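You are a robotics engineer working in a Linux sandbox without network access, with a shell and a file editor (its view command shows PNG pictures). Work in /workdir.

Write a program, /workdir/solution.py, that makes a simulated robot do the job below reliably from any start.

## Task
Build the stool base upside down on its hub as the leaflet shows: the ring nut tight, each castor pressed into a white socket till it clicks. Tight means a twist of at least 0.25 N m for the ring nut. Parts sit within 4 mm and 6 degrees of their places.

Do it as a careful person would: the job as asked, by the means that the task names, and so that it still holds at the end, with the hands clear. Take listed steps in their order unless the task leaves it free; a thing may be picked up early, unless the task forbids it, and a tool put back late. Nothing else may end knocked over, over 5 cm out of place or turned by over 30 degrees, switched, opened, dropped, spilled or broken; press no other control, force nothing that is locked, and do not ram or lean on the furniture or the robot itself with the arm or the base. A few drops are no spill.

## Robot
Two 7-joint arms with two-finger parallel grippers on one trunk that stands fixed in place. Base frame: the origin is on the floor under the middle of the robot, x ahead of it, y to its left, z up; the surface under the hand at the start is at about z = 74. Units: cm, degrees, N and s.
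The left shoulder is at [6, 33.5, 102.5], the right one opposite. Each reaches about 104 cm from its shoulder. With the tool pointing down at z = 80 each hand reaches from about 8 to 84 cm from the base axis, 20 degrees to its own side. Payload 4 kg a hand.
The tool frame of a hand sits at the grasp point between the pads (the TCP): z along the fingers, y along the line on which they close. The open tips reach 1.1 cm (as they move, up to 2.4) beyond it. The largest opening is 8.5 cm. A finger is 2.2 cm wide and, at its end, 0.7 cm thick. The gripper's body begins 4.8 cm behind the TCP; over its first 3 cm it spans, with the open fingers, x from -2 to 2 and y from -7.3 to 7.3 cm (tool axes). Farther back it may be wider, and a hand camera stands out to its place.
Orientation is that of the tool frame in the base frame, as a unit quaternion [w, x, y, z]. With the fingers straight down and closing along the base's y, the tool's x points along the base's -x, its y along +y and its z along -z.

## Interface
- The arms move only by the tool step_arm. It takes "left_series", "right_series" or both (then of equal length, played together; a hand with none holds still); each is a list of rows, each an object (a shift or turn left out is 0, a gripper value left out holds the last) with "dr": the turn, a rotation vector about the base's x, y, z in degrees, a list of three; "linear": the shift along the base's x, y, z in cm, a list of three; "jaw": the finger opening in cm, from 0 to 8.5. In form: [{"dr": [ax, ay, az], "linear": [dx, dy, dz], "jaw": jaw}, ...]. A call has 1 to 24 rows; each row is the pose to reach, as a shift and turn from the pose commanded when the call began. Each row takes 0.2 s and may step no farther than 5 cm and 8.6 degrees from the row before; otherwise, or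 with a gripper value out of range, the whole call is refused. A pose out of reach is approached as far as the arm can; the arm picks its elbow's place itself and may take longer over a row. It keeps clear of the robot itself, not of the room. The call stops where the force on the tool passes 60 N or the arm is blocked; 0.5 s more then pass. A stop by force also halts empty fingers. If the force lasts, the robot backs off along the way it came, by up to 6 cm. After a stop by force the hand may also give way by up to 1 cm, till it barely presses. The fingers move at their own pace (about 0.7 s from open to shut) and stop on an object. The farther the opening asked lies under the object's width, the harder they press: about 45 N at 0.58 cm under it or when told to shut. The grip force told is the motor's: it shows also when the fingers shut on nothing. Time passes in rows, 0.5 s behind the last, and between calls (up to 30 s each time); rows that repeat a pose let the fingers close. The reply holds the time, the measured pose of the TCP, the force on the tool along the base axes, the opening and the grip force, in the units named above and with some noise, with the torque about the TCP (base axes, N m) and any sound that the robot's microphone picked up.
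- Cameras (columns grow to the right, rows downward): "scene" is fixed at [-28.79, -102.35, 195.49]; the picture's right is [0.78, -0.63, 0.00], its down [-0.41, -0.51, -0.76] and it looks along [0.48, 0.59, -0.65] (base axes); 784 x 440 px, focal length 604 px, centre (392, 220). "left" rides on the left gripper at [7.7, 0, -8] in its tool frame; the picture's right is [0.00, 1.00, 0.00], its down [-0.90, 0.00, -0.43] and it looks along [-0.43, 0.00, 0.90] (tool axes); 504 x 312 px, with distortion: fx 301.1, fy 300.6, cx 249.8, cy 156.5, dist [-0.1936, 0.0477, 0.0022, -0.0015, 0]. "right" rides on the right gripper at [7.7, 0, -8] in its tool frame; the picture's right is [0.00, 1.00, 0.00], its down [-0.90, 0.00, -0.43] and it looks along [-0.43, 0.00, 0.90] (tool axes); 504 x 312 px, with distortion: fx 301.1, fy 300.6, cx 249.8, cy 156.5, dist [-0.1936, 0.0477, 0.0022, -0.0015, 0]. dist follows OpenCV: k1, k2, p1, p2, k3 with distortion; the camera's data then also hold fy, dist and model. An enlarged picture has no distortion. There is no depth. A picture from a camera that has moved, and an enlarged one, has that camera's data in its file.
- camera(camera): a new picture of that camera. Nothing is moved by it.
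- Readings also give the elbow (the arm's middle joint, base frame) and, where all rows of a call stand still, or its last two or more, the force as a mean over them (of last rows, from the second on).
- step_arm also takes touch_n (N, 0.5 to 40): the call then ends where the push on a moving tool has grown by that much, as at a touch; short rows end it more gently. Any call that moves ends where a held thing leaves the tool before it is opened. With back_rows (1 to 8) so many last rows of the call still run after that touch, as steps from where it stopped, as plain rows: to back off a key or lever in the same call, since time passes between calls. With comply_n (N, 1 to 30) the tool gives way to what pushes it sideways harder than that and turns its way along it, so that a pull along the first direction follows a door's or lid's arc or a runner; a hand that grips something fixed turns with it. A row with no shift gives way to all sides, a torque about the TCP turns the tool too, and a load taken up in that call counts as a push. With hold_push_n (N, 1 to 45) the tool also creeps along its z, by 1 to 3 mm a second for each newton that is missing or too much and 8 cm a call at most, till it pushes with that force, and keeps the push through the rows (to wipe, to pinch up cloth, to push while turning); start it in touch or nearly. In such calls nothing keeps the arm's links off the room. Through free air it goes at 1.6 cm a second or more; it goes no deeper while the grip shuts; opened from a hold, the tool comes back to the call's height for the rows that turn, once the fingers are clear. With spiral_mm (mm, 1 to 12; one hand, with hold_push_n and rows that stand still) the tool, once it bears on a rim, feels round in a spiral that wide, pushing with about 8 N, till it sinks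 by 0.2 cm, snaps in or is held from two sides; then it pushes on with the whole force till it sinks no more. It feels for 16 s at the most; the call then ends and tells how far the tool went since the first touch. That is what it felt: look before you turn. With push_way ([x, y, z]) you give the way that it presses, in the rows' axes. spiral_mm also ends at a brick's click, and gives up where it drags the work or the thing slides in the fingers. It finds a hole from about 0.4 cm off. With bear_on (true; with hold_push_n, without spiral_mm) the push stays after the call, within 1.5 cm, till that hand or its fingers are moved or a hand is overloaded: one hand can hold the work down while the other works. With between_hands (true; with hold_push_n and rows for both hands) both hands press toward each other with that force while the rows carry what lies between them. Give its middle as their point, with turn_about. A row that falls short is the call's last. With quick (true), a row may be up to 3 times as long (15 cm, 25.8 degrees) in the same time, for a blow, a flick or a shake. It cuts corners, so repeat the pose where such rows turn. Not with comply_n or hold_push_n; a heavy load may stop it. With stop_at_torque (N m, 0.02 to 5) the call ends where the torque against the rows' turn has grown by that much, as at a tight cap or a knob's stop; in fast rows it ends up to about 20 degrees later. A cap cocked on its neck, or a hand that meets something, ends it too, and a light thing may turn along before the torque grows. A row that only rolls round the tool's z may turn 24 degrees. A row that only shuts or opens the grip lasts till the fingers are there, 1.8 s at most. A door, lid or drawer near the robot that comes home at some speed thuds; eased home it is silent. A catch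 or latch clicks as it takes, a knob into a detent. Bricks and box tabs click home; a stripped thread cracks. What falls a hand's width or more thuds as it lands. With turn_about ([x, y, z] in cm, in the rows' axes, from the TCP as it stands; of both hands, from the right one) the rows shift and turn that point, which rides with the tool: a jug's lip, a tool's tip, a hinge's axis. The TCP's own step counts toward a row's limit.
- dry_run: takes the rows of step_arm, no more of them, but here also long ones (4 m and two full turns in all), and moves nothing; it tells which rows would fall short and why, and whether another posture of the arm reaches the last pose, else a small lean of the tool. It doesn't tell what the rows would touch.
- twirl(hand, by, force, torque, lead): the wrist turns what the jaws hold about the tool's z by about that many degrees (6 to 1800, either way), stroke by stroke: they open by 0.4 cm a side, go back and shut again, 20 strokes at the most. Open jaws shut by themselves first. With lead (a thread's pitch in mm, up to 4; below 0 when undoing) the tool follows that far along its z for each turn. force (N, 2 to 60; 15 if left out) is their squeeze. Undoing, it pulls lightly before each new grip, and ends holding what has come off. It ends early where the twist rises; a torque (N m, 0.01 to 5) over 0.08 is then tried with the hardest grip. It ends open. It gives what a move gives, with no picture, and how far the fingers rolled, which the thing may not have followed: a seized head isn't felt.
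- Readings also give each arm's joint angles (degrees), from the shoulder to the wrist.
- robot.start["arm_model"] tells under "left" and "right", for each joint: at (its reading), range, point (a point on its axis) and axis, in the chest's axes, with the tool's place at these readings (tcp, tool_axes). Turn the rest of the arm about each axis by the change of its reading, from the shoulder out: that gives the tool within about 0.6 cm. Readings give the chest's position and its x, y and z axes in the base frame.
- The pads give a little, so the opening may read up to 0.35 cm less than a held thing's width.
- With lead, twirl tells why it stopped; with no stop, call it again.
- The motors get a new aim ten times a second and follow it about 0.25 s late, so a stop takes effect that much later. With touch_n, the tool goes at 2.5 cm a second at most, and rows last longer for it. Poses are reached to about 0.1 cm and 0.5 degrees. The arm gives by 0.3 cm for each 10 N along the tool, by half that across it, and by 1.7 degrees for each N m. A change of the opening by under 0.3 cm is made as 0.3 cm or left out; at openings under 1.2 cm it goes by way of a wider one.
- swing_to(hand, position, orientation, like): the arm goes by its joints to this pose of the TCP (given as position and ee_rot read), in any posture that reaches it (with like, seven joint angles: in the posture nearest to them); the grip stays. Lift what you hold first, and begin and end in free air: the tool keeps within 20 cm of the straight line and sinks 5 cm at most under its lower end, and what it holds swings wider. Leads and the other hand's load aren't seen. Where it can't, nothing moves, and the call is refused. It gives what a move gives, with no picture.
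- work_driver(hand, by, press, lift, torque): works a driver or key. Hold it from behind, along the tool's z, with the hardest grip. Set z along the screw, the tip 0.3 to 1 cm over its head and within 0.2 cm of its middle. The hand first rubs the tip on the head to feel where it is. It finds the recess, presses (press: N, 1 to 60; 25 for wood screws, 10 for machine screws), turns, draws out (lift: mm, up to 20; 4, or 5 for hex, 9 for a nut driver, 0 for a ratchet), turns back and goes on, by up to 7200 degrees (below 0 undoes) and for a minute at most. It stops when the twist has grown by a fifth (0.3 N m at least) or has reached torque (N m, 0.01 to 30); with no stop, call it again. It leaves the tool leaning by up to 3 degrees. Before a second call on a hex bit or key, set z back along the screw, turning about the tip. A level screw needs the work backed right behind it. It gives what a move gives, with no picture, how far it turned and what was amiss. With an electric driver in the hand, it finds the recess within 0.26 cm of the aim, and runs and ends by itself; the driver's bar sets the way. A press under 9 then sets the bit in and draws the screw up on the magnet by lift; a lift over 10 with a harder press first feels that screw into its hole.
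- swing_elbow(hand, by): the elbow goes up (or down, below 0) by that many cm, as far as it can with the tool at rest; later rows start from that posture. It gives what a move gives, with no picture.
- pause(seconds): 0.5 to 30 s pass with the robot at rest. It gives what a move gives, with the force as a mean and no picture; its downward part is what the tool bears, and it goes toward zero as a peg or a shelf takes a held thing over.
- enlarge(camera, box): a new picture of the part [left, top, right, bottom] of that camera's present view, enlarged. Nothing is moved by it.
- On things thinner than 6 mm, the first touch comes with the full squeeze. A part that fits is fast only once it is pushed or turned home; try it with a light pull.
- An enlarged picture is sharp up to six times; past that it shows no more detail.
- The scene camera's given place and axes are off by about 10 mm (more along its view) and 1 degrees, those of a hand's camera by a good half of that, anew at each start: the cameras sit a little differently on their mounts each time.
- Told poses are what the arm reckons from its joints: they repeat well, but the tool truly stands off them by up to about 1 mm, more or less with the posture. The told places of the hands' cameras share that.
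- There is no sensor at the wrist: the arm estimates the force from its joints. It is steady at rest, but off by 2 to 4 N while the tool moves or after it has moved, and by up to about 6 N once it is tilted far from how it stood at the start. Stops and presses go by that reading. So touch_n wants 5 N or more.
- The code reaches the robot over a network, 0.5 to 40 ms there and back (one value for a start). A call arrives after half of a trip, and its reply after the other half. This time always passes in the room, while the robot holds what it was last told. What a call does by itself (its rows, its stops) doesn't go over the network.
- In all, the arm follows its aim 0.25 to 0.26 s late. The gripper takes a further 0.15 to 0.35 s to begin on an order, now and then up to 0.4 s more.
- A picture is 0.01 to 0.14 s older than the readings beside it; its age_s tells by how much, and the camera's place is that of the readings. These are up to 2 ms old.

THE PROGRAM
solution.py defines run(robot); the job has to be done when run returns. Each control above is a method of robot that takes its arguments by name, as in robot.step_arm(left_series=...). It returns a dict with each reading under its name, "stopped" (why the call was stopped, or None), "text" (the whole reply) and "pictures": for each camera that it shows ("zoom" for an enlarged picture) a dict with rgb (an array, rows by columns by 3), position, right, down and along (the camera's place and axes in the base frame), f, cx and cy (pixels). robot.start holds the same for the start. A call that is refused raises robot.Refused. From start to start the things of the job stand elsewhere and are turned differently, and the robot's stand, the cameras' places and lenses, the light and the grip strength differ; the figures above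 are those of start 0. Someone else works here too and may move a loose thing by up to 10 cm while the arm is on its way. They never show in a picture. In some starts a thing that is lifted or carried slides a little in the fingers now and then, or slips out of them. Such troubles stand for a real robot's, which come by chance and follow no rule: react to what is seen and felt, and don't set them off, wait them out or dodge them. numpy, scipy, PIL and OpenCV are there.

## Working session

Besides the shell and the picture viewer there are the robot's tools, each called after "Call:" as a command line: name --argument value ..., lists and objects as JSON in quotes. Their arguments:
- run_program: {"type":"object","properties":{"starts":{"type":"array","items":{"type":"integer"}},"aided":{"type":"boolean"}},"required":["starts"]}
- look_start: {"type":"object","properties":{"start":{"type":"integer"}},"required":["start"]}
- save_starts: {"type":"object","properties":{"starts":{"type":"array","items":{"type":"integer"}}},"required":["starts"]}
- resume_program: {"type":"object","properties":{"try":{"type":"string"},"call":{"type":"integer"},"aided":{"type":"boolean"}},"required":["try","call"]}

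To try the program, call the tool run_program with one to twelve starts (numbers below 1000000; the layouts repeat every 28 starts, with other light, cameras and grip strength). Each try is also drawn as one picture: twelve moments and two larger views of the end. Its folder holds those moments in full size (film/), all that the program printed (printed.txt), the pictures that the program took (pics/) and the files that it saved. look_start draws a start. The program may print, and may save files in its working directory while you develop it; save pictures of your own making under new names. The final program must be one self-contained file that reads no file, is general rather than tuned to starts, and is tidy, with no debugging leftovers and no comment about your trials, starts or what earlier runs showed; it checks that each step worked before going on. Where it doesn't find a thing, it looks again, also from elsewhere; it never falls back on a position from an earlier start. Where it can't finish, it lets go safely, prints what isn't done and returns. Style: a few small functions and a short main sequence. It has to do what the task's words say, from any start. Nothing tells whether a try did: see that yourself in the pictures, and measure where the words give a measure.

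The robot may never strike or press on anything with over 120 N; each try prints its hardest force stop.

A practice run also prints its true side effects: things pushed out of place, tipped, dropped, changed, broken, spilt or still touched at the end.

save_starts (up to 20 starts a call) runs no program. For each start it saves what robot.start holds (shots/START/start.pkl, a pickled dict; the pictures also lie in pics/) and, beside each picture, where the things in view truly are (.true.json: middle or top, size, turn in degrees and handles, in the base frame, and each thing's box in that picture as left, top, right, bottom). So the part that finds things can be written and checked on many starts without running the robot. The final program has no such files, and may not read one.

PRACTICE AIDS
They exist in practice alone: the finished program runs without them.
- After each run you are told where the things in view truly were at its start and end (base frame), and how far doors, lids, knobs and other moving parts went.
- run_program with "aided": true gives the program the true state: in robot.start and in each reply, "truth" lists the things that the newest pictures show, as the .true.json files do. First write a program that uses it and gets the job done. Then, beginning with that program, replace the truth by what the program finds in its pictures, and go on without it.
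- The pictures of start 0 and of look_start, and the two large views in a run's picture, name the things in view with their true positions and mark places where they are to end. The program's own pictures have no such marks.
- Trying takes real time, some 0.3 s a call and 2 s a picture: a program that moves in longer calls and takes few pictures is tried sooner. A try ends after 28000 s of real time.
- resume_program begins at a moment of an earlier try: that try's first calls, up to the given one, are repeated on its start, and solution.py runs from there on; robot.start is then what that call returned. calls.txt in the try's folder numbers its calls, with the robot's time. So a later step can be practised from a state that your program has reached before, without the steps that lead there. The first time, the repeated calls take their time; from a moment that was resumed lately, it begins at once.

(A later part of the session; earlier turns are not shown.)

```bash
cd /workdir; ls; cat build.sh; wc -l src/*.py; cat dev/dbg.py; cat src/10_geom.py src/20_parts.py
```

```text
build.sh
dev
dumpraw.py
mont.py
pics
raw
runs
shots
solution.py
src
src_021
src_025
src_026
start0
v
cd /workdir; cat src/*.py "$@" > solution.py; python3 -c "
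import time;t=time.time();exec(open('solution.py').read().split('# ======== dev')[0]);print('ok %.1fs'%(time.time()-t))"
  205 src/10_geom.py
  123 src/20_parts.py
   42 src/30_arm.py
  109 src/35_kinds.py
  265 src/40_view.py
  173 src/45_find.py
  161 src/50_hand.py
  459 src/60_bench.py
  159 src/70_job.py
 1696 total


# ======== development aids (not part of the final program)
import time as _time, sys as _sys, traceback as _tb, pickle as _pk
np.set_printoptions(precision=2, suppress=True, linewidth=200)
_CAP = 6000
_D = dict(n=0, t=0.0, t0=_time.time(), pic=0)
def _say(*a): print('[%d %.0fs %.0f]' % (_D['n'], _D['t'], _time.time() - _D['t0']), *a, flush=True)
def _nm(shape): return next((k.name for k in KINDS if k.shape is shape), 'hub' if shape is HUB else 'wheels' if shape is WHEELS else 'other')
def _ps(T): return '%s r%s' % (T[:3, 3], turn_between(pose(), T).round(1))
_LOG = open('log.txt', 'w')
def _log(*a): print('[%d %.0fs %.0f]' % (_D['n'], _D['t'], _time.time() - _D['t0']), *a, file=_LOG, flush=True)
_call = Hand.call
def _dcall(self, control, **k):
    if _time.time() - _D['t0'] > _CAP or _D['t'] > 3600: raise KeyboardInterrupt('cap')
    try: r = _call(self, control, **k)
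    except Trouble as e: _log('REFUSED', self.joints.round(), np.round(k.get('like', 0)), bool(self.held)); raise
    _D['n'] += 1; _D['t'] = r.get('time_s', _D['t'])
    if _sys._getframe(2).f_code.co_name == 'press': _D['F'] = _D.get('F', 0) + 1
    if control not in ('enlarge', 'pause'):
        o = {a: b for a, b in k.items() if not a.endswith('series') and a not in ('position', 'orientation', 'like', 'hand')}
        rows = k.get(self.name + '_series', [])
        extra = [l for l in r['text'].split('\n') if l.strip() and ('click' in l or not l.startswith(('left_', 'right_', 'chest', 'time_s', 'stops so', 'stopped'))) and 'joints allow' not in l] + [str(r['stopped'] or '')[:150]]
        _log(self.name[0], control[:5], len(rows), {a: np.round(b, 2).tolist() for a, b in rows[-1].items()} if rows else '', o or '', '->', self.pose[:3, 3], 'g', self.gap, 'F', self.force, 'q', self.joints.round().astype(int) if control == 'swing_to' else '', ' | '.join(extra)[:500])
    return r
Hand.call = _dcall
_vinit = View.__init__
def _dvinit(self, hand, tiles):
    _vinit(self, hand, tiles); _D['n'] += len(tiles); self.n = _D['n']
    _pk.dump(dict(hand=hand.name, pose=hand.pose, gap=hand.gap, mount=hand.mount, tiles=[{**t, 'rgb': cv2.imencode('.jpg', t['rgb'], [1, 96])[1]} for t in tiles]), open('view%04d.pkl' % self.n, 'wb'))
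View.__init__ = _dvinit
_FITS = open('fits.pkl', 'wb')
def _logfit(_fit):
  def f(shape, T, views, others=(), *a, **k):
    R, s = _fit(shape, T, views, others, *a, **k)
    fr = _sys._getframe(1)
    while fr.f_code.co_name in ('<listcomp>', '<genexpr>', 'best'): fr = fr.f_back
    who = fr.f_code.co_name
    if who not in ('polish', 'pads_seen', 'track'):
        _log('  ' + _fit.__name__, who, _nm(shape), [v.n for v in views], 'sup %.2f' % s, 'moved', put(R, shape.middle) - put(T, shape.middle), turn_between(T, R).round(1))
        _pk.dump(dict(n=_D['n'], who=who, name=_nm(shape), T0=T, T=R, sup=s, views=[(v.n, v.camera) for v in views], args=(a, k),
                      others=[(_nm(o), P) for o, P in others or ()]), _FITS); _FITS.flush()
    return R, s
  return f
fit, track = _logfit(fit), _logfit(track)
def _wrap(cls, name, after):
    f = getattr(cls, name) if cls else globals()[name]
    def g(*a, **k):
        t = _time.time(); r = f(*a, **k); after(r, _time.time() - t, *a, **k); return r
    setattr(cls, name, g) if cls else globals().__setitem__(name, g)
def _state(b): 
    _pk.dump(dict(hub=b.hub, mounts=[h.mount for h in b.hands], drifts=[h.drift for h in b.hands], posts=[h.post for h in b.hands], held=[b.parts.index(h.held) if h.held else None for h in b.hands],
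                  parts=[{**{a: v for a, v in vars(p).items() if a not in ('kind', 'shape')}, 'kind': p.kind.name} for p in b.parts]), open('state%04d.pkl' % _D['n'], 'wb'))
_wrap(Bench, 'survey', lambda r, t, b: (_say('survey', _ps(b.hub), [len(b.loose(k)) for k in KINDS], 'drift', *[h.drift[:3, 3] for h in b.hands]), _state(b)))
_wrap(Bench, 'spot', lambda r, t, b, kind, *a: _log('spot', kind.name, '%.0fs' % t, [(p.middle, int(angle(p.pose[:3, 2], Z))) for p in b.loose(kind)]))
_wrap(Bench, 'plan', lambda r, t, b, part, start, goals: _sys._getframe(2).f_code.co_name == 'fetch' and _log('plan', part.kind.name, part.middle, len(goals), '%.1fs' % t, r and ('%.1f' % r.cost, r.hand.name, r.goal[:3, 3], 'lean %.0f %.0f' % tuple(angle((P @ r.grip.pose)[:3, 2], -Z) for P in (part.pose, r.goal)))))
_wrap(Bench, 'set_aside', lambda r, t, b, part, *a: (_log('aside', part.kind.name, r, part.middle), _D.__setitem__('aside', _D.get('aside', '') + part.kind.name[0] * bool(r))))
_wrap(Bench, 'look_for', lambda r, t, b, kind, near: _say('look_for', kind.name, near))
_wrap(Bench, 'line_up', lambda r, t, b, hand, *a: (_log('lined up', hand.held.kind.name, _ps(r)), _state(b)))
_wrap(Bench, 'let_go', lambda r, t, b, hand: _state(b))
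_wrap(None, 'press', lambda r, t, hand: _log('press', _D['F']))
_wrap(None, 'with_stem', lambda r, t, T, *a: _log('  stem', turn_between(T, r).round()))
_wrap(None, 'lower', lambda r, t, hand, *a, **k: (_say if r > (0.8 if hand.held.kind is CASTOR else 0.35) else _log)('lower', hand.held.kind.name, hand.name[0], '%.2f' % r, hand.force))
_fetch = Bench.fetch
def _dfetch(b, *a): _state(b); _log('FETCH', a[0].name); return _fetch(b, *a)
Bench.fetch = _dfetch
_print = print
def print(*a, **k):
    if not k: _print('[%d %.0fs]' % (_D['n'], _D['t']), *[x.replace('the commanded pose is now the measured one', '').replace('was stopped: stopped', '') for x in a], flush=True); _log('TROUBLE', *a)
    else: _print(*a, **k)
_BENCH = []
_binit = Bench.__init__
def _dbinit(b, robot):
    _BENCH.append(b)
    if robot.start.get('time_s', 0) > 0:
        folder, n = open('/workdir/dev/resume.txt').read().split()
        robot.start = {**_pk.load(open('/workdir/shots/%s/start.pkl' % folder.split('start')[1], 'rb')), **{k: v for k, v in robot.start.items() if k != 'pictures'}}
        _binit(b, robot); S = _pk.load(open('/workdir/runs/%s/state%04d.pkl' % (folder, int(n)), 'rb')); b.set_hub(S['hub']); _D['n'] = int(n)
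        for d in S['parts']:
            kind = next(k for k in KINDS if k.name == d['kind']); p = Part(kind, kind.shape, d['pose']); vars(p).update({k: v for k, v in d.items() if k != 'kind'}); b.parts.append(p)
        for h, m, post, held in zip(b.hands, S['mounts'], S['posts'], S['held']): h.mount, h.post, h.held = m, post, None if held is None else b.parts[held]
        for h, drift in zip(b.hands, S['drifts']): h.drift = drift
        Bench.survey = lambda b: None
    else: _binit(b, robot)
Bench.__init__ = _dbinit
_run = run
def run(robot):
    try: _run(robot)
    except BaseException: print(' '.join('%s:%d' % (f.name, f.lineno) for f in _tb.extract_tb(_sys.exc_info()[2])), repr(_sys.exc_info()[1]))
    _say('end', [len(_BENCH[0].fitted(k)) for k in KINDS], 'aside', _D.get('aside'), 'presses', _D.get('F')); _state(_BENCH[0]); import resource; _log('cpu', resource.getrusage(0)[:3])
from collections import namedtuple
from contextlib import suppress
from copy import copy
from functools import cached_property, lru_cache
from heapq import heappop, heappush
from itertools import islice, product

import cv2
import numpy as np
from scipy.optimize import least_squares
from scipy.spatial import ConvexHull
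from scipy.spatial.transform import Rotation

# ---------------------------------------------------------------- poses

X, Y, Z = np.eye(3)
norm, inv = np.linalg.norm, np.linalg.inv
random = np.random.default_rng(0)


def unit(v):
    return v / np.maximum(norm(v, axis=-1, keepdims=True), 1e-9)


def pose(shift=(0, 0, 0), turn=(0, 0, 0)):
    """A 4x4 pose (or a stack of them) from a shift and a rotation vector in degrees."""
    shift, turn = np.broadcast_arrays(np.array(shift, float), np.array(turn, float))
    T = np.zeros(shift.shape[:-1] + (4, 4))
    T[..., :3, :3] = Rotation.from_rotvec(np.radians(turn).reshape(-1, 3)).as_matrix().reshape(shift.shape + (3,))
    T[..., :3, 3], T[..., 3, 3] = shift, 1
    return T


def frame(origin, axes):
    return pose(origin, Rotation.from_matrix(np.transpose(axes)).as_rotvec(degrees=True))


def spin(axis, degrees):
    return pose(turn=np.multiply.outer(degrees, axis))


def put(T, points):
    """Points of the frame T in its parent frame."""
    points = np.asarray(points, float)
    return points @ np.swapaxes(T[..., :3, :3], -1, -2) + (T[..., None, :3, 3] if points.ndim > 1 else T[..., :3, 3])


def turn_between(A, B):
    """The rotation vector, in degrees about the base axes, that turns pose A as pose B is turned."""
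    return np.degrees(Rotation.from_matrix(B[:3, :3] @ A[:3, :3].T).as_rotvec())


def angle(u, v):
    return np.degrees(np.arccos(np.clip(np.sum(unit(u) * unit(v), -1), -1, 1)))


def raised(T, by):
    return pose(np.multiply.outer(by, Z)) @ T


def turned_about(T, point, turn):
    return pose(point) @ pose(turn=turn) @ pose(-np.asarray(point)) @ T


# ---------------------------------------------------------------- solids

SIGHTS = np.array([(np.sqrt(1 - z * z) * np.cos(2.39996 * k), np.sqrt(1 - z * z) * np.sin(2.39996 * k), z)
                   for k, z in enumerate(np.linspace(-0.995, 0.995, 160))])      # directions spread evenly all round


def flat_distance(*outlines, pad=3.0, cell=0.02):
    """The signed distance to a flat region, as a function of its two coordinates."""
    corners = np.vstack(outlines)
    low = corners.min(0) - pad
    size = ((corners.max(0) + pad - low) / cell).astype(int)
    inside = np.zeros(size[::-1], np.uint8)
    for outline in outlines:
        cv2.fillPoly(inside, [np.round((outline - low) / cell * 16).astype(np.int32)], 1, shift=4)
    table = (cv2.distanceTransform(1 - inside, cv2.DIST_L2, 5) - cv2.distanceTransform(inside, cv2.DIST_L2, 5)) * cell

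    def distance(u, v):
        i, j = (u - low[0]) / cell + 0.5, (v - low[1]) / cell + 0.5
        ci, cj = np.clip(i, 0, size[0] - 1), np.clip(j, 0, size[1] - 1)
        return table[cj.astype(int), ci.astype(int)] + np.maximum(abs(i - ci), abs(j - cj)) * cell
    return distance


def edge_rows(a, b, n1, n2, spacing=0.2):
    """Samples of the edges a-b: place, direction, the normals of both faces, and length."""
    a, b, n1, n2 = (v.reshape(-1, 3) for v in np.broadcast_arrays(a, b, n1, n2))
    length = norm(b - a, axis=1)
    count = np.ceil(length / spacing - 0.017).astype(int)
    i = np.repeat(np.arange(len(a)), count)
    part = (np.arange(len(i)) - np.repeat(np.cumsum(count) - count, count) + 0.5) / count[i]
    return np.c_[a[i] + (b - a)[i] * part[:, None], unit(b - a)[i], n1[i], n2[i], length[i] / count[i]]


def lathe(profile, sides=48):
    """A closed (radius, height) profile, anticlockwise, turned about z."""
    profile = np.array(profile, float)
    flat = flat_distance(profile, profile * [-1, 1])
    a = np.arange(sides) * 2 * np.pi / sides
    step = unit(np.roll(profile, -1, 0) - profile)

    def ring(r, z, a):
        return np.stack(np.broadcast_arrays(r[:, None] * np.cos(a), r[:, None] * np.sin(a), z[:, None]), -1)
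    V, N = ring(*profile.T, a), ring(step[:, 1], -step[:, 0], a + np.pi / sides)
    wall = (abs(step[:, 1]) > 0.05) & (profile[:, 0] + np.roll(profile[:, 0], -1) > 0)
    edges = np.vstack([edge_rows(V, np.roll(V, -1, 1), N, np.roll(N, 1, 0)),
                       edge_rows(V[wall], np.roll(V, -1, 0)[wall], N[wall], np.roll(N, 1, 1)[wall])])
    return lambda p: flat(np.hypot(p[..., 0], p[..., 1]), p[..., 2]), edges


def prism(outline, low, high, bore=0.0):
    """An anticlockwise outline drawn out along z, with a round bore if one is given."""
    outline = np.array(outline, float)
    flat = flat_distance(outline)
    A, B = (np.c_[outline, np.full(len(outline), z)] for z in (low, high))
    N = unit(np.cross(np.roll(A, -1, 0) - A, Z))
    edges = np.vstack([edge_rows(A, np.roll(A, -1, 0), N, -Z), edge_rows(B, np.roll(B, -1, 0), N, Z),
                       edge_rows(A, B, N, np.roll(N, 1, 0))])

    def distance(p):
        d = np.maximum(flat(p[..., 0], p[..., 1]), np.maximum(low - p[..., 2], p[..., 2] - high))
        return np.maximum(d, bore - np.hypot(p[..., 0], p[..., 1])) if bore else d
    return distance, edges


def hull(corners):
    corners = np.array(corners, float)
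    h = ConvexHull(corners)
    face, k = np.nonzero(h.neighbors > np.arange(len(h.neighbors))[:, None])
    n1, n2 = h.equations[face, :3], h.equations[h.neighbors[face, k], :3]
    bent = angle(n1, n2) > 2
    a, b = corners[h.simplices[face, (k + 1) % 3]], corners[h.simplices[face, (k + 2) % 3]]
    planes = np.unique(h.equations.round(4), axis=0)
    return lambda p: (p @ planes[:, :3].T + planes[:, 3]).max(-1), edge_rows(a[bent], b[bent], n1[bent], n2[bent])


def box(xs, ys, zs):
    return hull([(x, y, z) for x in xs for y in ys for z in zs])


def placed(solid, T):
    distance, e = solid
    back, R = inv(T), T[:3, :3].T
    return lambda p: distance(put(back, p)), np.c_[put(T, e[:, :3]), e[:, 3:6] @ R, e[:, 6:9] @ R, e[:, 9:12] @ R, e[:, 12]]


class Shape:
    """A union of solids, with samples of its edges and faces."""

    def __init__(self, *solids, grain=0.35, middle=None):
        self.solids, self.grain = [distance for distance, _ in solids], grain
        edges = np.vstack([edges for _, edges in solids])
        at, n1, n2 = edges[:, :3], edges[:, 6:9], edges[:, 9:12]
        bare = [self.distance(at + 0.08 * a - 0.05 * unit(b - a * np.sum(a * b, 1)[:, None])) > 0.01
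                for a, b in ((n1, n2), (n2, n1))]
        self.edges = edges[bare[0] & bare[1]]
        self.sharp = angle(self.edges[:, 6:9], self.edges[:, 9:12]) > 25
        self.low, self.high = edges[:, :3].min(0), edges[:, :3].max(0)
        self.middle = (self.low + self.high) / 2 if middle is None else middle
        self.radius = norm(edges[:, :3] - self.middle, axis=1).max()

    def distance(self, points):
        return np.min([distance(points) for distance in self.solids], axis=0)

    @cached_property
    def corners(self):
        """The outermost points in many directions."""
        return self.edges[np.unique((self.edges[:, :3] @ SIGHTS[::3].T).argmax(0)), :3]

    @cached_property
    def skin(self):
        """Points all over the surface."""
        count = int(np.clip(np.prod(self.high - self.low + 1) / self.grain ** 3 * 3, 6000, 60000))
        p = random.uniform(self.low - 0.5, self.high + 0.5, (count, 3))
        for _ in range(3):
            normal = unit(np.stack([self.distance(p + d) - self.distance(p - d) for d in 0.06 * np.eye(3)], 1))
            p = p - normal * self.distance(p)[:, None]
        p = np.vstack([self.corners, p[abs(self.distance(p)) < 0.03]])
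        return p[np.unique(np.round(p / self.grain), axis=0, return_index=True)[1]]

    def hides(self, points, eye, margin=-0.06):
        """Which of the points this shape hides from the eye (all in its own frame)."""
        way = unit(eye - points)
        with np.errstate(divide="ignore", invalid="ignore"):
            t = np.stack([(self.low - points) / way, (self.high - points) / way])
        near, far = np.maximum(t.min(0).max(1), 0.15), t.max(0).min(1)
        hidden = near < far
        steps = near[hidden, None] + (far - near)[hidden, None] * np.linspace(0, 1, 24) ** 1.3
        hidden[hidden] = self.distance(points[hidden, None] + way[hidden, None] * steps[..., None]).min(1) < margin
        return hidden

    def outline(self, eye, spacing):
        """Indices of evenly spaced samples of the edges and contours that the eye sees."""
        e = self.edges
        sight = unit(eye - e[:, :3])
        a, b = np.sum(sight * e[:, 6:9], 1), np.sum(sight * e[:, 9:12], 1)
        i = np.flatnonzero((a * b < 0) | (self.sharp & (a > 0) & (b > 0)))
        run = np.cumsum(e[i, 12] * norm(np.cross(e[i, 3:6], sight[i]), axis=1)) // spacing
        i = i[np.diff(run, prepend=-1) > 0]
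        return i[~self.hides(e[i, :3], eye)]


# ---------------------------------------------------------------- the kit, its jig and the gripper

BOARD, TABLE = -4.1, -5.0       # heights in the hub's frame, which sits in the middle of its slotted face
TENON, BOSS = 3.04, np.array([16.0, 0, 2.43])   # radius of a seated leg's tip; the mouth of its bore, in its frame
SURFACE = 74.0                  # about how high the table is
PLAY = 1.3                      # how much wider than a part the fingers open
NUT_LOOSE, NUT_HOME = 2.73, 2.0                 # heights of the ring nut's middle: on the thread's start, and on the plate
WHEEL = np.array([1.29, 0, 2.7])                # a castor's axle, from the underside of its stem's collar


def disc(radius, low, high, bore=0.0):
    return lathe([(bore, low), (radius, low), (radius, high), (bore, high)])


def hub_shape():
    arc = np.radians(np.linspace(6.7, 65.3, 11))
    slot = [(4.06, -0.61), (4.06, -1.07), (3.02, -1.07), (3.02, 1.07), (4.06, 1.07), (4.06, 0.61)]
    fifth = np.pad(np.vstack([slot, 5.2 * np.c_[np.cos(arc), np.sin(arc)]]), ((0, 0), (0, 1)))
    distance, edges = prism(put(spin(Z, 72 * np.arange(5)), fifth).reshape(-1, 3)[:, :2], BOARD, 0)
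    return Shape((distance, edges[edges[:, 2] > -3.2]),
                 lathe([(1.86, -0.2), (2.29, -0.2), (2.29, 2.86), (2.05, 3.1), (1.86, 3.1)]))


def leg_shape():
    def section(x, half, top, low):
        rim = ((half, top), (half, (top + 2 * low) / 3), (0.68 * half, low + 0.1), (0, low))
        return [(x, side * y, z) for side in (-1, 1) for y, z in rim]
    head = [(x, side * y, z) for side in (-1, 1) for x, y, z in
            ((0, 1.03, 0), (1, 1.03, 0), (0, 1.03, -3.1), (1, 1.03, -3.1), (0.1, 0.9, -3.36), (0.9, 0.9, -3.36))]
    knee = section(4.85, 1.5, 0.255, -3.22)
    boss = lathe([(0, -3.18), (1.3, -3.18), (1.545, -2.88), (1.545, 0), (0.93, 0), (0.83, -0.1), (0.83, -2.2), (0, -2.2)])
    return Shape(hull(head), box((0.9, 2.35), (-0.58, 0.58), (-3.36, 0)), hull(section(2.25, 1.5, 0, -3.36) + knee),
                 hull(knee + section(15.1, 1.08, 2.24, -0.54)), placed(boss, pose(BOSS)), grain=0.6)


def nut_shape():
    a = np.radians(np.arange(0, 360, 5))
    r = 3.0 + 0.12 * np.cos(6 * a) - 0.03 * np.cos(12 * a)
    return Shape(prism(np.c_[r * np.cos(a), r * np.sin(a)], -0.9, 0.9, 2.34), disc(2.6, -0.9, 0.9, 2.34), grain=0.5)


def castor_solids():
    """The wheels, and the neck and stem."""
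    axle = pose(WHEEL, (90, 0, 0))
    tyre = lathe([(1.55, 0.71), (2.0, 0.71), (2.0, 1.93), (1.83, 2.1), (1.55, 2.1)])
    stem = lathe([(0, -1.9), (0.37, -1.9), (0.52, -1.6), (0.52, 0), (0.9, 0), (0.9, 0.32), (0, 0.32)])
    return ([placed(tyre, axle), placed(tyre, axle @ spin(X, 180)), placed(disc(1.56, -2.13, 2.13), axle), placed(disc(1.8, -0.8, 0.8), axle)],
            [disc(0.71, 0.3, 2.9), stem])


def plate_shape():
    return Shape(lathe([(2.33, 0), (5, 0), (5, 0.25), (2.83, 0.25), (2.83, 1.12), (2.33, 1.12)], 64), grain=0.6)


def socket_shape():
    return Shape(lathe([(0.54, -1.99), (0.69, -1.99), (0.8, -1.82), (0.8, 0), (1.15, 0), (1.15, 0.41), (0.7, 0.41), (0.54, 0.25)]), grain=0.3)


WHEELS, STEM = (Shape(*solids) for solids in castor_solids())
HUB, SEATS = hub_shape(), spin(Z, 72 * np.arange(5)) @ pose(TENON * X)
RAIL_HOLES = np.array([(x, y, BOARD) for y, xs in ((-42.5, (-17.2, -10, -2.8)), (-35.2, (-17.2, -10))) for x in xs])


def jig():
    """The table and the fixed things on it, as (shape, pose in the hub's frame)."""
    ground = Shape(box((-19.5, 22.2), (-44.7, 45), (-2, 0)), box((-25, 45), (-100, 80), (-5, TABLE - BOARD)))
    cradle = Shape(box((-1.6, 1.6), (-2.6, 2.6), (0, 3.25)), box((-1.6, 1.6), (1.9, 2.6), (0, 3.95)),
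                   box((-1.6, 1.6), (-2.6, -1.9), (0, 3.95)))
    block, peg = Shape(box((-1.8, 1.8), (-1.5, 1.5), (0, 2.7))), Shape(disc(0.42, 0, 1))
    bush = Shape(prism([(-1.3, -1.5), (1.3, -1.5), (1.3, 1.5), (-1.3, 1.5)], 0, 2.1, 0.7))
    bar, post = Shape(box((1.2, 6), (-1.5, 1.5), (0, 2.1))), Shape(disc(1.8, -1, 2.8))
    return [(ground, pose(BOARD * Z)), (post, pose()),
            *((bush, T) for T in pose(RAIL_HOLES)), *((bar, T) for T in pose(RAIL_HOLES[[0, 1, 3]])),
            *((cradle, spin(Z, 72 * k) @ pose((19, 0, BOARD))) for k in range(5)),
            *((block, pose((6.1 * k - 17.25, 40, BOARD))) for k in range(5)),
            *((peg, pose((5.7, 4.3 * k - 42.7, BOARD))) for k in range(5))]


def surroundings():
    """Where the leaflet's stand and the laundry are beyond the board, in the hub's frame: the hands keep out of there."""
    leaflet = hull([(x, y, z) for y in (-34, 38) for x, z in ((23.2, TABLE), (45, TABLE), (31, 23), (45, 23))])
    laundry = hull([(x, y, z) for x in (-22, 22) for y, z in ((-60.5, TABLE), (-61, TABLE + 2), (-66, 5), (-100, 5), (-100, TABLE))])
    return [(Shape(leaflet), pose()), (Shape(laundry), pose()), (Shape(box((26, 45), (-100, -47), (TABLE, 3))), pose())]


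JIG, SURROUNDINGS = jig(), surroundings()


def tip_reach(gap):
    """How far the finger tips stand beyond the TCP at this opening."""
    return np.sqrt(5.7 ** 2 - (gap / 2 - 0.5) ** 2) - 3.25


def finger_corners(gap):
    """The corners of the convex pieces of both fingers, in the tool's frame."""
    y, tip = gap / 2, tip_reach(gap)
    elbow_y, elbow_z = 6.3 + 0.12 * gap, -6.6 - 0.25 * gap
    pad = [(x * w, y + d, tip - z) for x in (-1, 1) for d in (0, 0.66) for w, z in ((0.75, 0), (1, 0.11), (1.1, 0.36), (1.1, 3.75))]
    back = [(x, y + d, tip + z) for x in (-0.75, 0.75) for d, z in ((0.6, -0.65), (1.15, -0.65), (1.3, -1.1), (1.3, -4), (0.6, -4))]
    knuckle = [(x, y + d, tip + z) for x in (-1.5, 1.5) for d, z in ((0.1, -3.9), (1.5, -3.9), (3.1, -4.7), (3.1, -5.6), (0.1, -5.6))]
    links = [(x, *yz) for x in (-1.95, 1.95) for yz in
             ((y + 0.1, tip - 5.6), (y + 3.1, tip - 5.3), (elbow_y, elbow_z), (elbow_y - 1, elbow_z - 0.8), (0.5, -8))]
    return [np.array(piece) * (1, side, 1) for side in (-1, 1) for piece in (pad, back, knuckle, links)]


@lru_cache(None)
def fingers(gap):
    return Shape(*map(hull, finger_corners(gap)), grain=0.55)


def hand_points(gap):
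    """Points all over the gripper, its camera and the wrist, in the tool's frame."""
    points = fingers(round(gap, 1)).skin
    return np.vstack([points[(points[:, 2] > -3.5) | (np.arange(len(points)) % 3 == 0)], WRIST.skin])


WRIST = Shape(box((-1.5, 1.5), (-4.2, 4.2), (-10.5, -4.8)), disc(3.8, -20, -10.4), disc(4.8, -35.5, -20),
              box((-5.5, -3.1), (-1.7, 1.7), (-12, -8.4)), box((3.7, 7.8), (-4.6, 4.6), (-16.5, -14)),
              hull([(x, y, z) for y in (-1.7, 1.7) for x, z in ((6.4, -9.6), (8.9, -8.5), (9.9, -10.7), (7.7, -11.8), (3.7, -12.4))]),
              grain=1.5)
ELBOW_ROOM = Shape(box((-10, 15), (-13, 13), (-45, 7)))     # what one hand leaves free round the other
```

```bash
cd /workdir; cat src/30_arm.py src/35_kinds.py
```

```text
# ---------------------------------------------------------------- arm kinematics

SHOULDER, UPPER, FORE, HAND = np.array([6, 33, 102.5]), 42.08, 31.44, 30.95
JOINT_RANGE = np.array([175, 126, 175, 145, 175, 117, 175])
DOWN = np.diag([-1.0, 1, -1, 1])        # fingers down, camera on the robot's side
LENS = np.array([[0, -0.9024, -0.431, 7.7], [1, 0, 0, 0], [0, -0.431, 0.9024, -8], [0, 0, 0, 1]])
LENS_TILT = 25.5


def tool_pose(at, heading=0.0, lean=0.0):
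    """The fingers at a place, leaning from the vertical toward a heading; the camera is on the other side."""
    return pose(at) @ spin(Z, heading) @ spin(Y, -np.asarray(lean)) @ DOWN


def postures(side, T, swivels=(0, -20, 20, -45, 45)):
    """For tool poses (n, 4, 4): joint angles (n, k, 7) and how far each posture is from a limit, in degrees."""
    tx, tz = T[:, None, :3, 0], T[:, None, :3, 2]
    to_wrist = T[:, None, :3, 3] - HAND * tz - SHOULDER * (1, side, 1)
    far, way = norm(to_wrist, axis=-1, keepdims=True), unit(to_wrist)
    along = (UPPER ** 2 - FORE ** 2 + far ** 2) / (2 * far)
    up, swivel = unit(Z - way[..., 2:] * way), np.radians(swivels)[:, None]
    out = np.cos(swivel) * up + np.sin(swivel) * np.cross(way, up)
    elbow = along * way + np.sqrt(np.maximum(UPPER ** 2 - along ** 2, 0.1)) * out
    links = [np.broadcast_to(Z, elbow.shape), unit(elbow), unit(to_wrist - elbow), np.broadcast_to(tz, elbow.shape)]
    hinges = [Y] + [unit(np.cross(a, b)) for a, b in zip(links, links[1:])] + [np.cross(tx, tz)]
    q = []
    for i, link in enumerate(links):
        roll = np.arctan2(np.sum(np.cross(hinges[i], hinges[i + 1]) * link, -1), np.sum(hinges[i] * hinges[i + 1], -1))
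        q += [np.degrees(roll) * side * (-1 if i == 0 else 1)] + [angle(link, after) for after in links[i + 1:i + 2]]
    q = np.stack(q, -1)
    slack = np.minimum((JOINT_RANGE - abs(q)).min(-1), 5 * (UPPER + FORE - far[..., 0]))
    return q, np.minimum(slack, 90 - q[..., 1])


def forward(model, q):
    """The tool's poses, in the chest's frame, at joint angles (n, 7)."""
    T = np.eye(4)
    for at, point, axis, angles in zip(model["at"], model["point"], model["axis"], q.T):
        T = T @ pose(point) @ spin(np.array(axis), angles - at) @ pose(-np.array(point))
    return T @ frame(model["tcp"], model["tool_axes"])


# ---------------------------------------------------------------- the kinds of parts

def resting(shape, tilts, yaw_step):
    """A shape in each tilt at every yaw, with its middle over the origin and its lowest point on it."""
    turns = (spin(Z, np.arange(0, 360, yaw_step))[:, None] @ np.array(tilts)).reshape(-1, 4, 4)
    shifts = -put(turns, shape.middle)
    shifts[:, 2] = -put(turns, shape.edges[::3, :3])[..., 2].min(1)
    return pose(shifts) @ turns


Grip = namedtuple("Grip", "pose held width opening cost firm")    # the tool in the part's frame, before and after it shuts


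def grips(at, width, bite, headings, leans, cost=0.0, per_lean=0.0, firm=True, turn=np.eye(4), skew=0):
    """Grips across a point of a part, with the finger tips a bite beyond it; only firm ones do for fitting it.

    A grip with a skew about x rolls the part square as it shuts."""
    for heading, lean in product(headings, leans):
        T = turn @ tool_pose((0, 0, 0), heading, lean) @ pose((bite - tip_reach(width)) * Z)
        yield Grip(pose(at, skew * X) @ T, pose(at) @ T, width, width + PLAY + 0.04 * abs(skew), cost + per_lean * abs(lean), firm)


def leg_grips():
    for x, z, width, cost in ((3.8, -0.9, 3.0, 0), (6.3, -0.5, 2.9, 0.5), (9.5, 0.1, 2.65, 2)):
        for heading in (0, 180):
            yield from grips((x, 0, z), width, 1.3, [heading], LEANS, cost + heading / 360, 0.02)
        for skew in (-28, -20, -10, 10, 20, 28):
            yield from grips((x, 0, z + 0.2), width, 1.1, [0, 180], LEANS, cost + 1 + abs(skew) / 4, 0.02, skew=skew)
        yield from grips((x, 0, z), width, 0.2, [0, 180], LEANS, cost, 0.02, False, spin(X, 180))
    yield from grips(BOSS - 1.2 * Z, 3.1, 0.9, range(0, 360, 15), LEANS, 9, 0.02, False)
    for (x, z, width, slope), roll in product(((3.6, -1.6, 3.4, 4), (9.5, -0.4, 3.1, 13), (12, 0.15, 2.95, 13)), (-90, 90)):
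        yield from grips((x, 0, z), width, 0.7, [0, 180], LEANS, 0, 0.02, False, spin(Y, -slope) @ spin(X, roll))


def castor_grips():
    all_round = range(-180, 180, 8)
    yield from grips(WHEEL, 4.3, 1.3, [0, 180], all_round)
    yield from grips(WHEEL, 4.3, 0.6, [0, 180], all_round, 1.5)
    yield from grips(WHEEL, 4.3, -0.5, [0, 180], all_round[::2], 3, firm=False)
    yield from grips(WHEEL, 4.0, 1.6, [90, 270], range(-120, 121, 15), 3)
    for side, roll in product((-1, 1), range(0, 180, 15)):
        yield from grips(WHEEL + 1.7 * side * Y, 4.0, 0.6, [90, 270], all_round[::3], 5, 0, False, spin(Y, roll))


def socket_grips():
    yield from grips((0, 0, 0.2), 2.3, 0.55, ROUND, LEANS, 0, 0.02)
    yield from grips((0, 0, 0.2), 2.3, 0.3, ROUND, [-50, -35, 35, 50], 2.5)
    yield from grips((0, 0, 0.2), 2.3, 0.4, ROUND, [side * lean for side in (-1, 1) for lean in range(65, 126, 15)], 3, firm=False)
    yield from grips((0, 0, -1.2), 1.6, 0.15, ROUND, [-135, -122, -110, 110, 122, 135], 4, firm=False)
    yield from grips((0, 0, -0.8), 2.4, 0.3, [0, 180], range(-60, 61, 15), 4, firm=False, turn=spin(X, -90))


class Kind:
    """A kind of part: its colour against the board's, how it may lie, be put down and be gripped, and where it belongs."""

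    def __init__(self, name, count, shape, tolerance, colour, rests, stands, grips, seats, base=None, rise=1.6, tilt=3, least=0.55, drop=0):
        self.name, self.count, self.shape, self.tolerance = name, count, shape, tolerance
        self.seats, self.base = seats, base         # its poses in the frame of the hub, or of a part of another kind
        self.colour, self.rise, self.trust = colour, rise, (0.3, 0.3, 0.12, tilt, tilt, 5)
        self.least = least                          # the share of its outline that has to be seen for a find
        self.grips = [grip for grip in grips if shape.distance(put(grip.pose, hand_points(grip.opening))).min() > 0.05]
        rests = [resting(shape, *rest) for rest in rests]
        self.turns, self.rests = np.vstack(rests), np.repeat(range(len(rests)), [len(rest) for rest in rests])
        self.stands = np.vstack([raised(resting(shape, [tilt], 30), drop) for tilt, _ in stands])
        self.stand_costs = np.repeat([cost for _, cost in stands], 12)


def dark(light, warmth, redness):
    return (light < -0.4) & (warmth < -0.15) & (redness > -0.45)


def white(light, warmth, redness):
    return (light > -0.05) & (warmth < -0.17)


def bright(light, warmth, redness):
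    return light > -0.5


def red(light, warmth, redness):
    return redness > 0.45


ROUND, LEANS = range(0, 360, 20), range(-45, 46, 15)
LEG = Kind("leg", 5, leg_shape(), 0.5, dark, seats=SEATS,
           rests=[(spin(Y, [0, 9, 16]), 9), (spin(X, [90, -90]), 9), ([spin(X, 180) @ spin(Y, 8)], 9)],
           stands=[(spin(Y, 11), 0)],
           grips=leg_grips())
PLATE = Kind("plate", 1, plate_shape(), 0.35, bright, seats=[pose()],
             rests=[(spin(X, [0]), 360), (spin(X, [15]), 60), (spin(X, [170]), 60)],
             stands=[(pose(), 0)],
             grips=[*grips((0, 0, 0.75), 5.66, 0.35, ROUND, [0]), *grips((0, 0, 0.9), 5.66, 0.25, ROUND, [-15, 15], 2)])
NUT = Kind("ring nut", 1, nut_shape(), 0.3, red, seats=[pose(NUT_HOME * Z)],
           rests=[(spin(Z, [0, 15, 30, 45]), 360), (spin(X, [20, 45, 90]), 30)],
           stands=[(pose(), 0)],
           grips=[*grips((0, 0, 0.15), 6.25, 0.55, range(0, 360, 30), [-25, -12, 0, 12, 25], 0, 0.1),
                  *grips((0, 0, 0), 6.25, 0.5, range(0, 360, 30), [-55, 55], 4, firm=False)])
SOCKET = Kind("socket", 5, socket_shape(), 0.17, white, seats=[pose(BOSS)], base=LEG, tilt=1.5, least=0.5, drop=0.3,
              rests=[(spin(X, [0]), 360), (spin(X, [180]), 360), (spin(X, [79]), 20)],
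              stands=[(pose(), 0), *((spin(X, 79) @ spin(Z, roll), 6) for roll in range(0, 360, 40))],
              grips=socket_grips())
CASTOR = Kind("castor", 5, Shape(*sum(castor_solids(), []), grain=0.5, middle=WHEEL), 0.3, dark,
              seats=[pose(0.41 * Z)], base=SOCKET, rise=2.8, least=0.5,
              rests=[(spin(Y, [-95, 0, 180]), 20), (spin(X, [90, 60, 30, -30]) @ spin(Y, -95), 30)],
              stands=[(spin(Y, -95), 0), (spin(Y, 62), 1), (spin(X, 90), 3), (spin(X, -90), 3), (spin(Y, -130), 5), (spin(Y, 100), 5)],
              grips=castor_grips())
KINDS = (PLATE, NUT, LEG, CASTOR, SOCKET)
```

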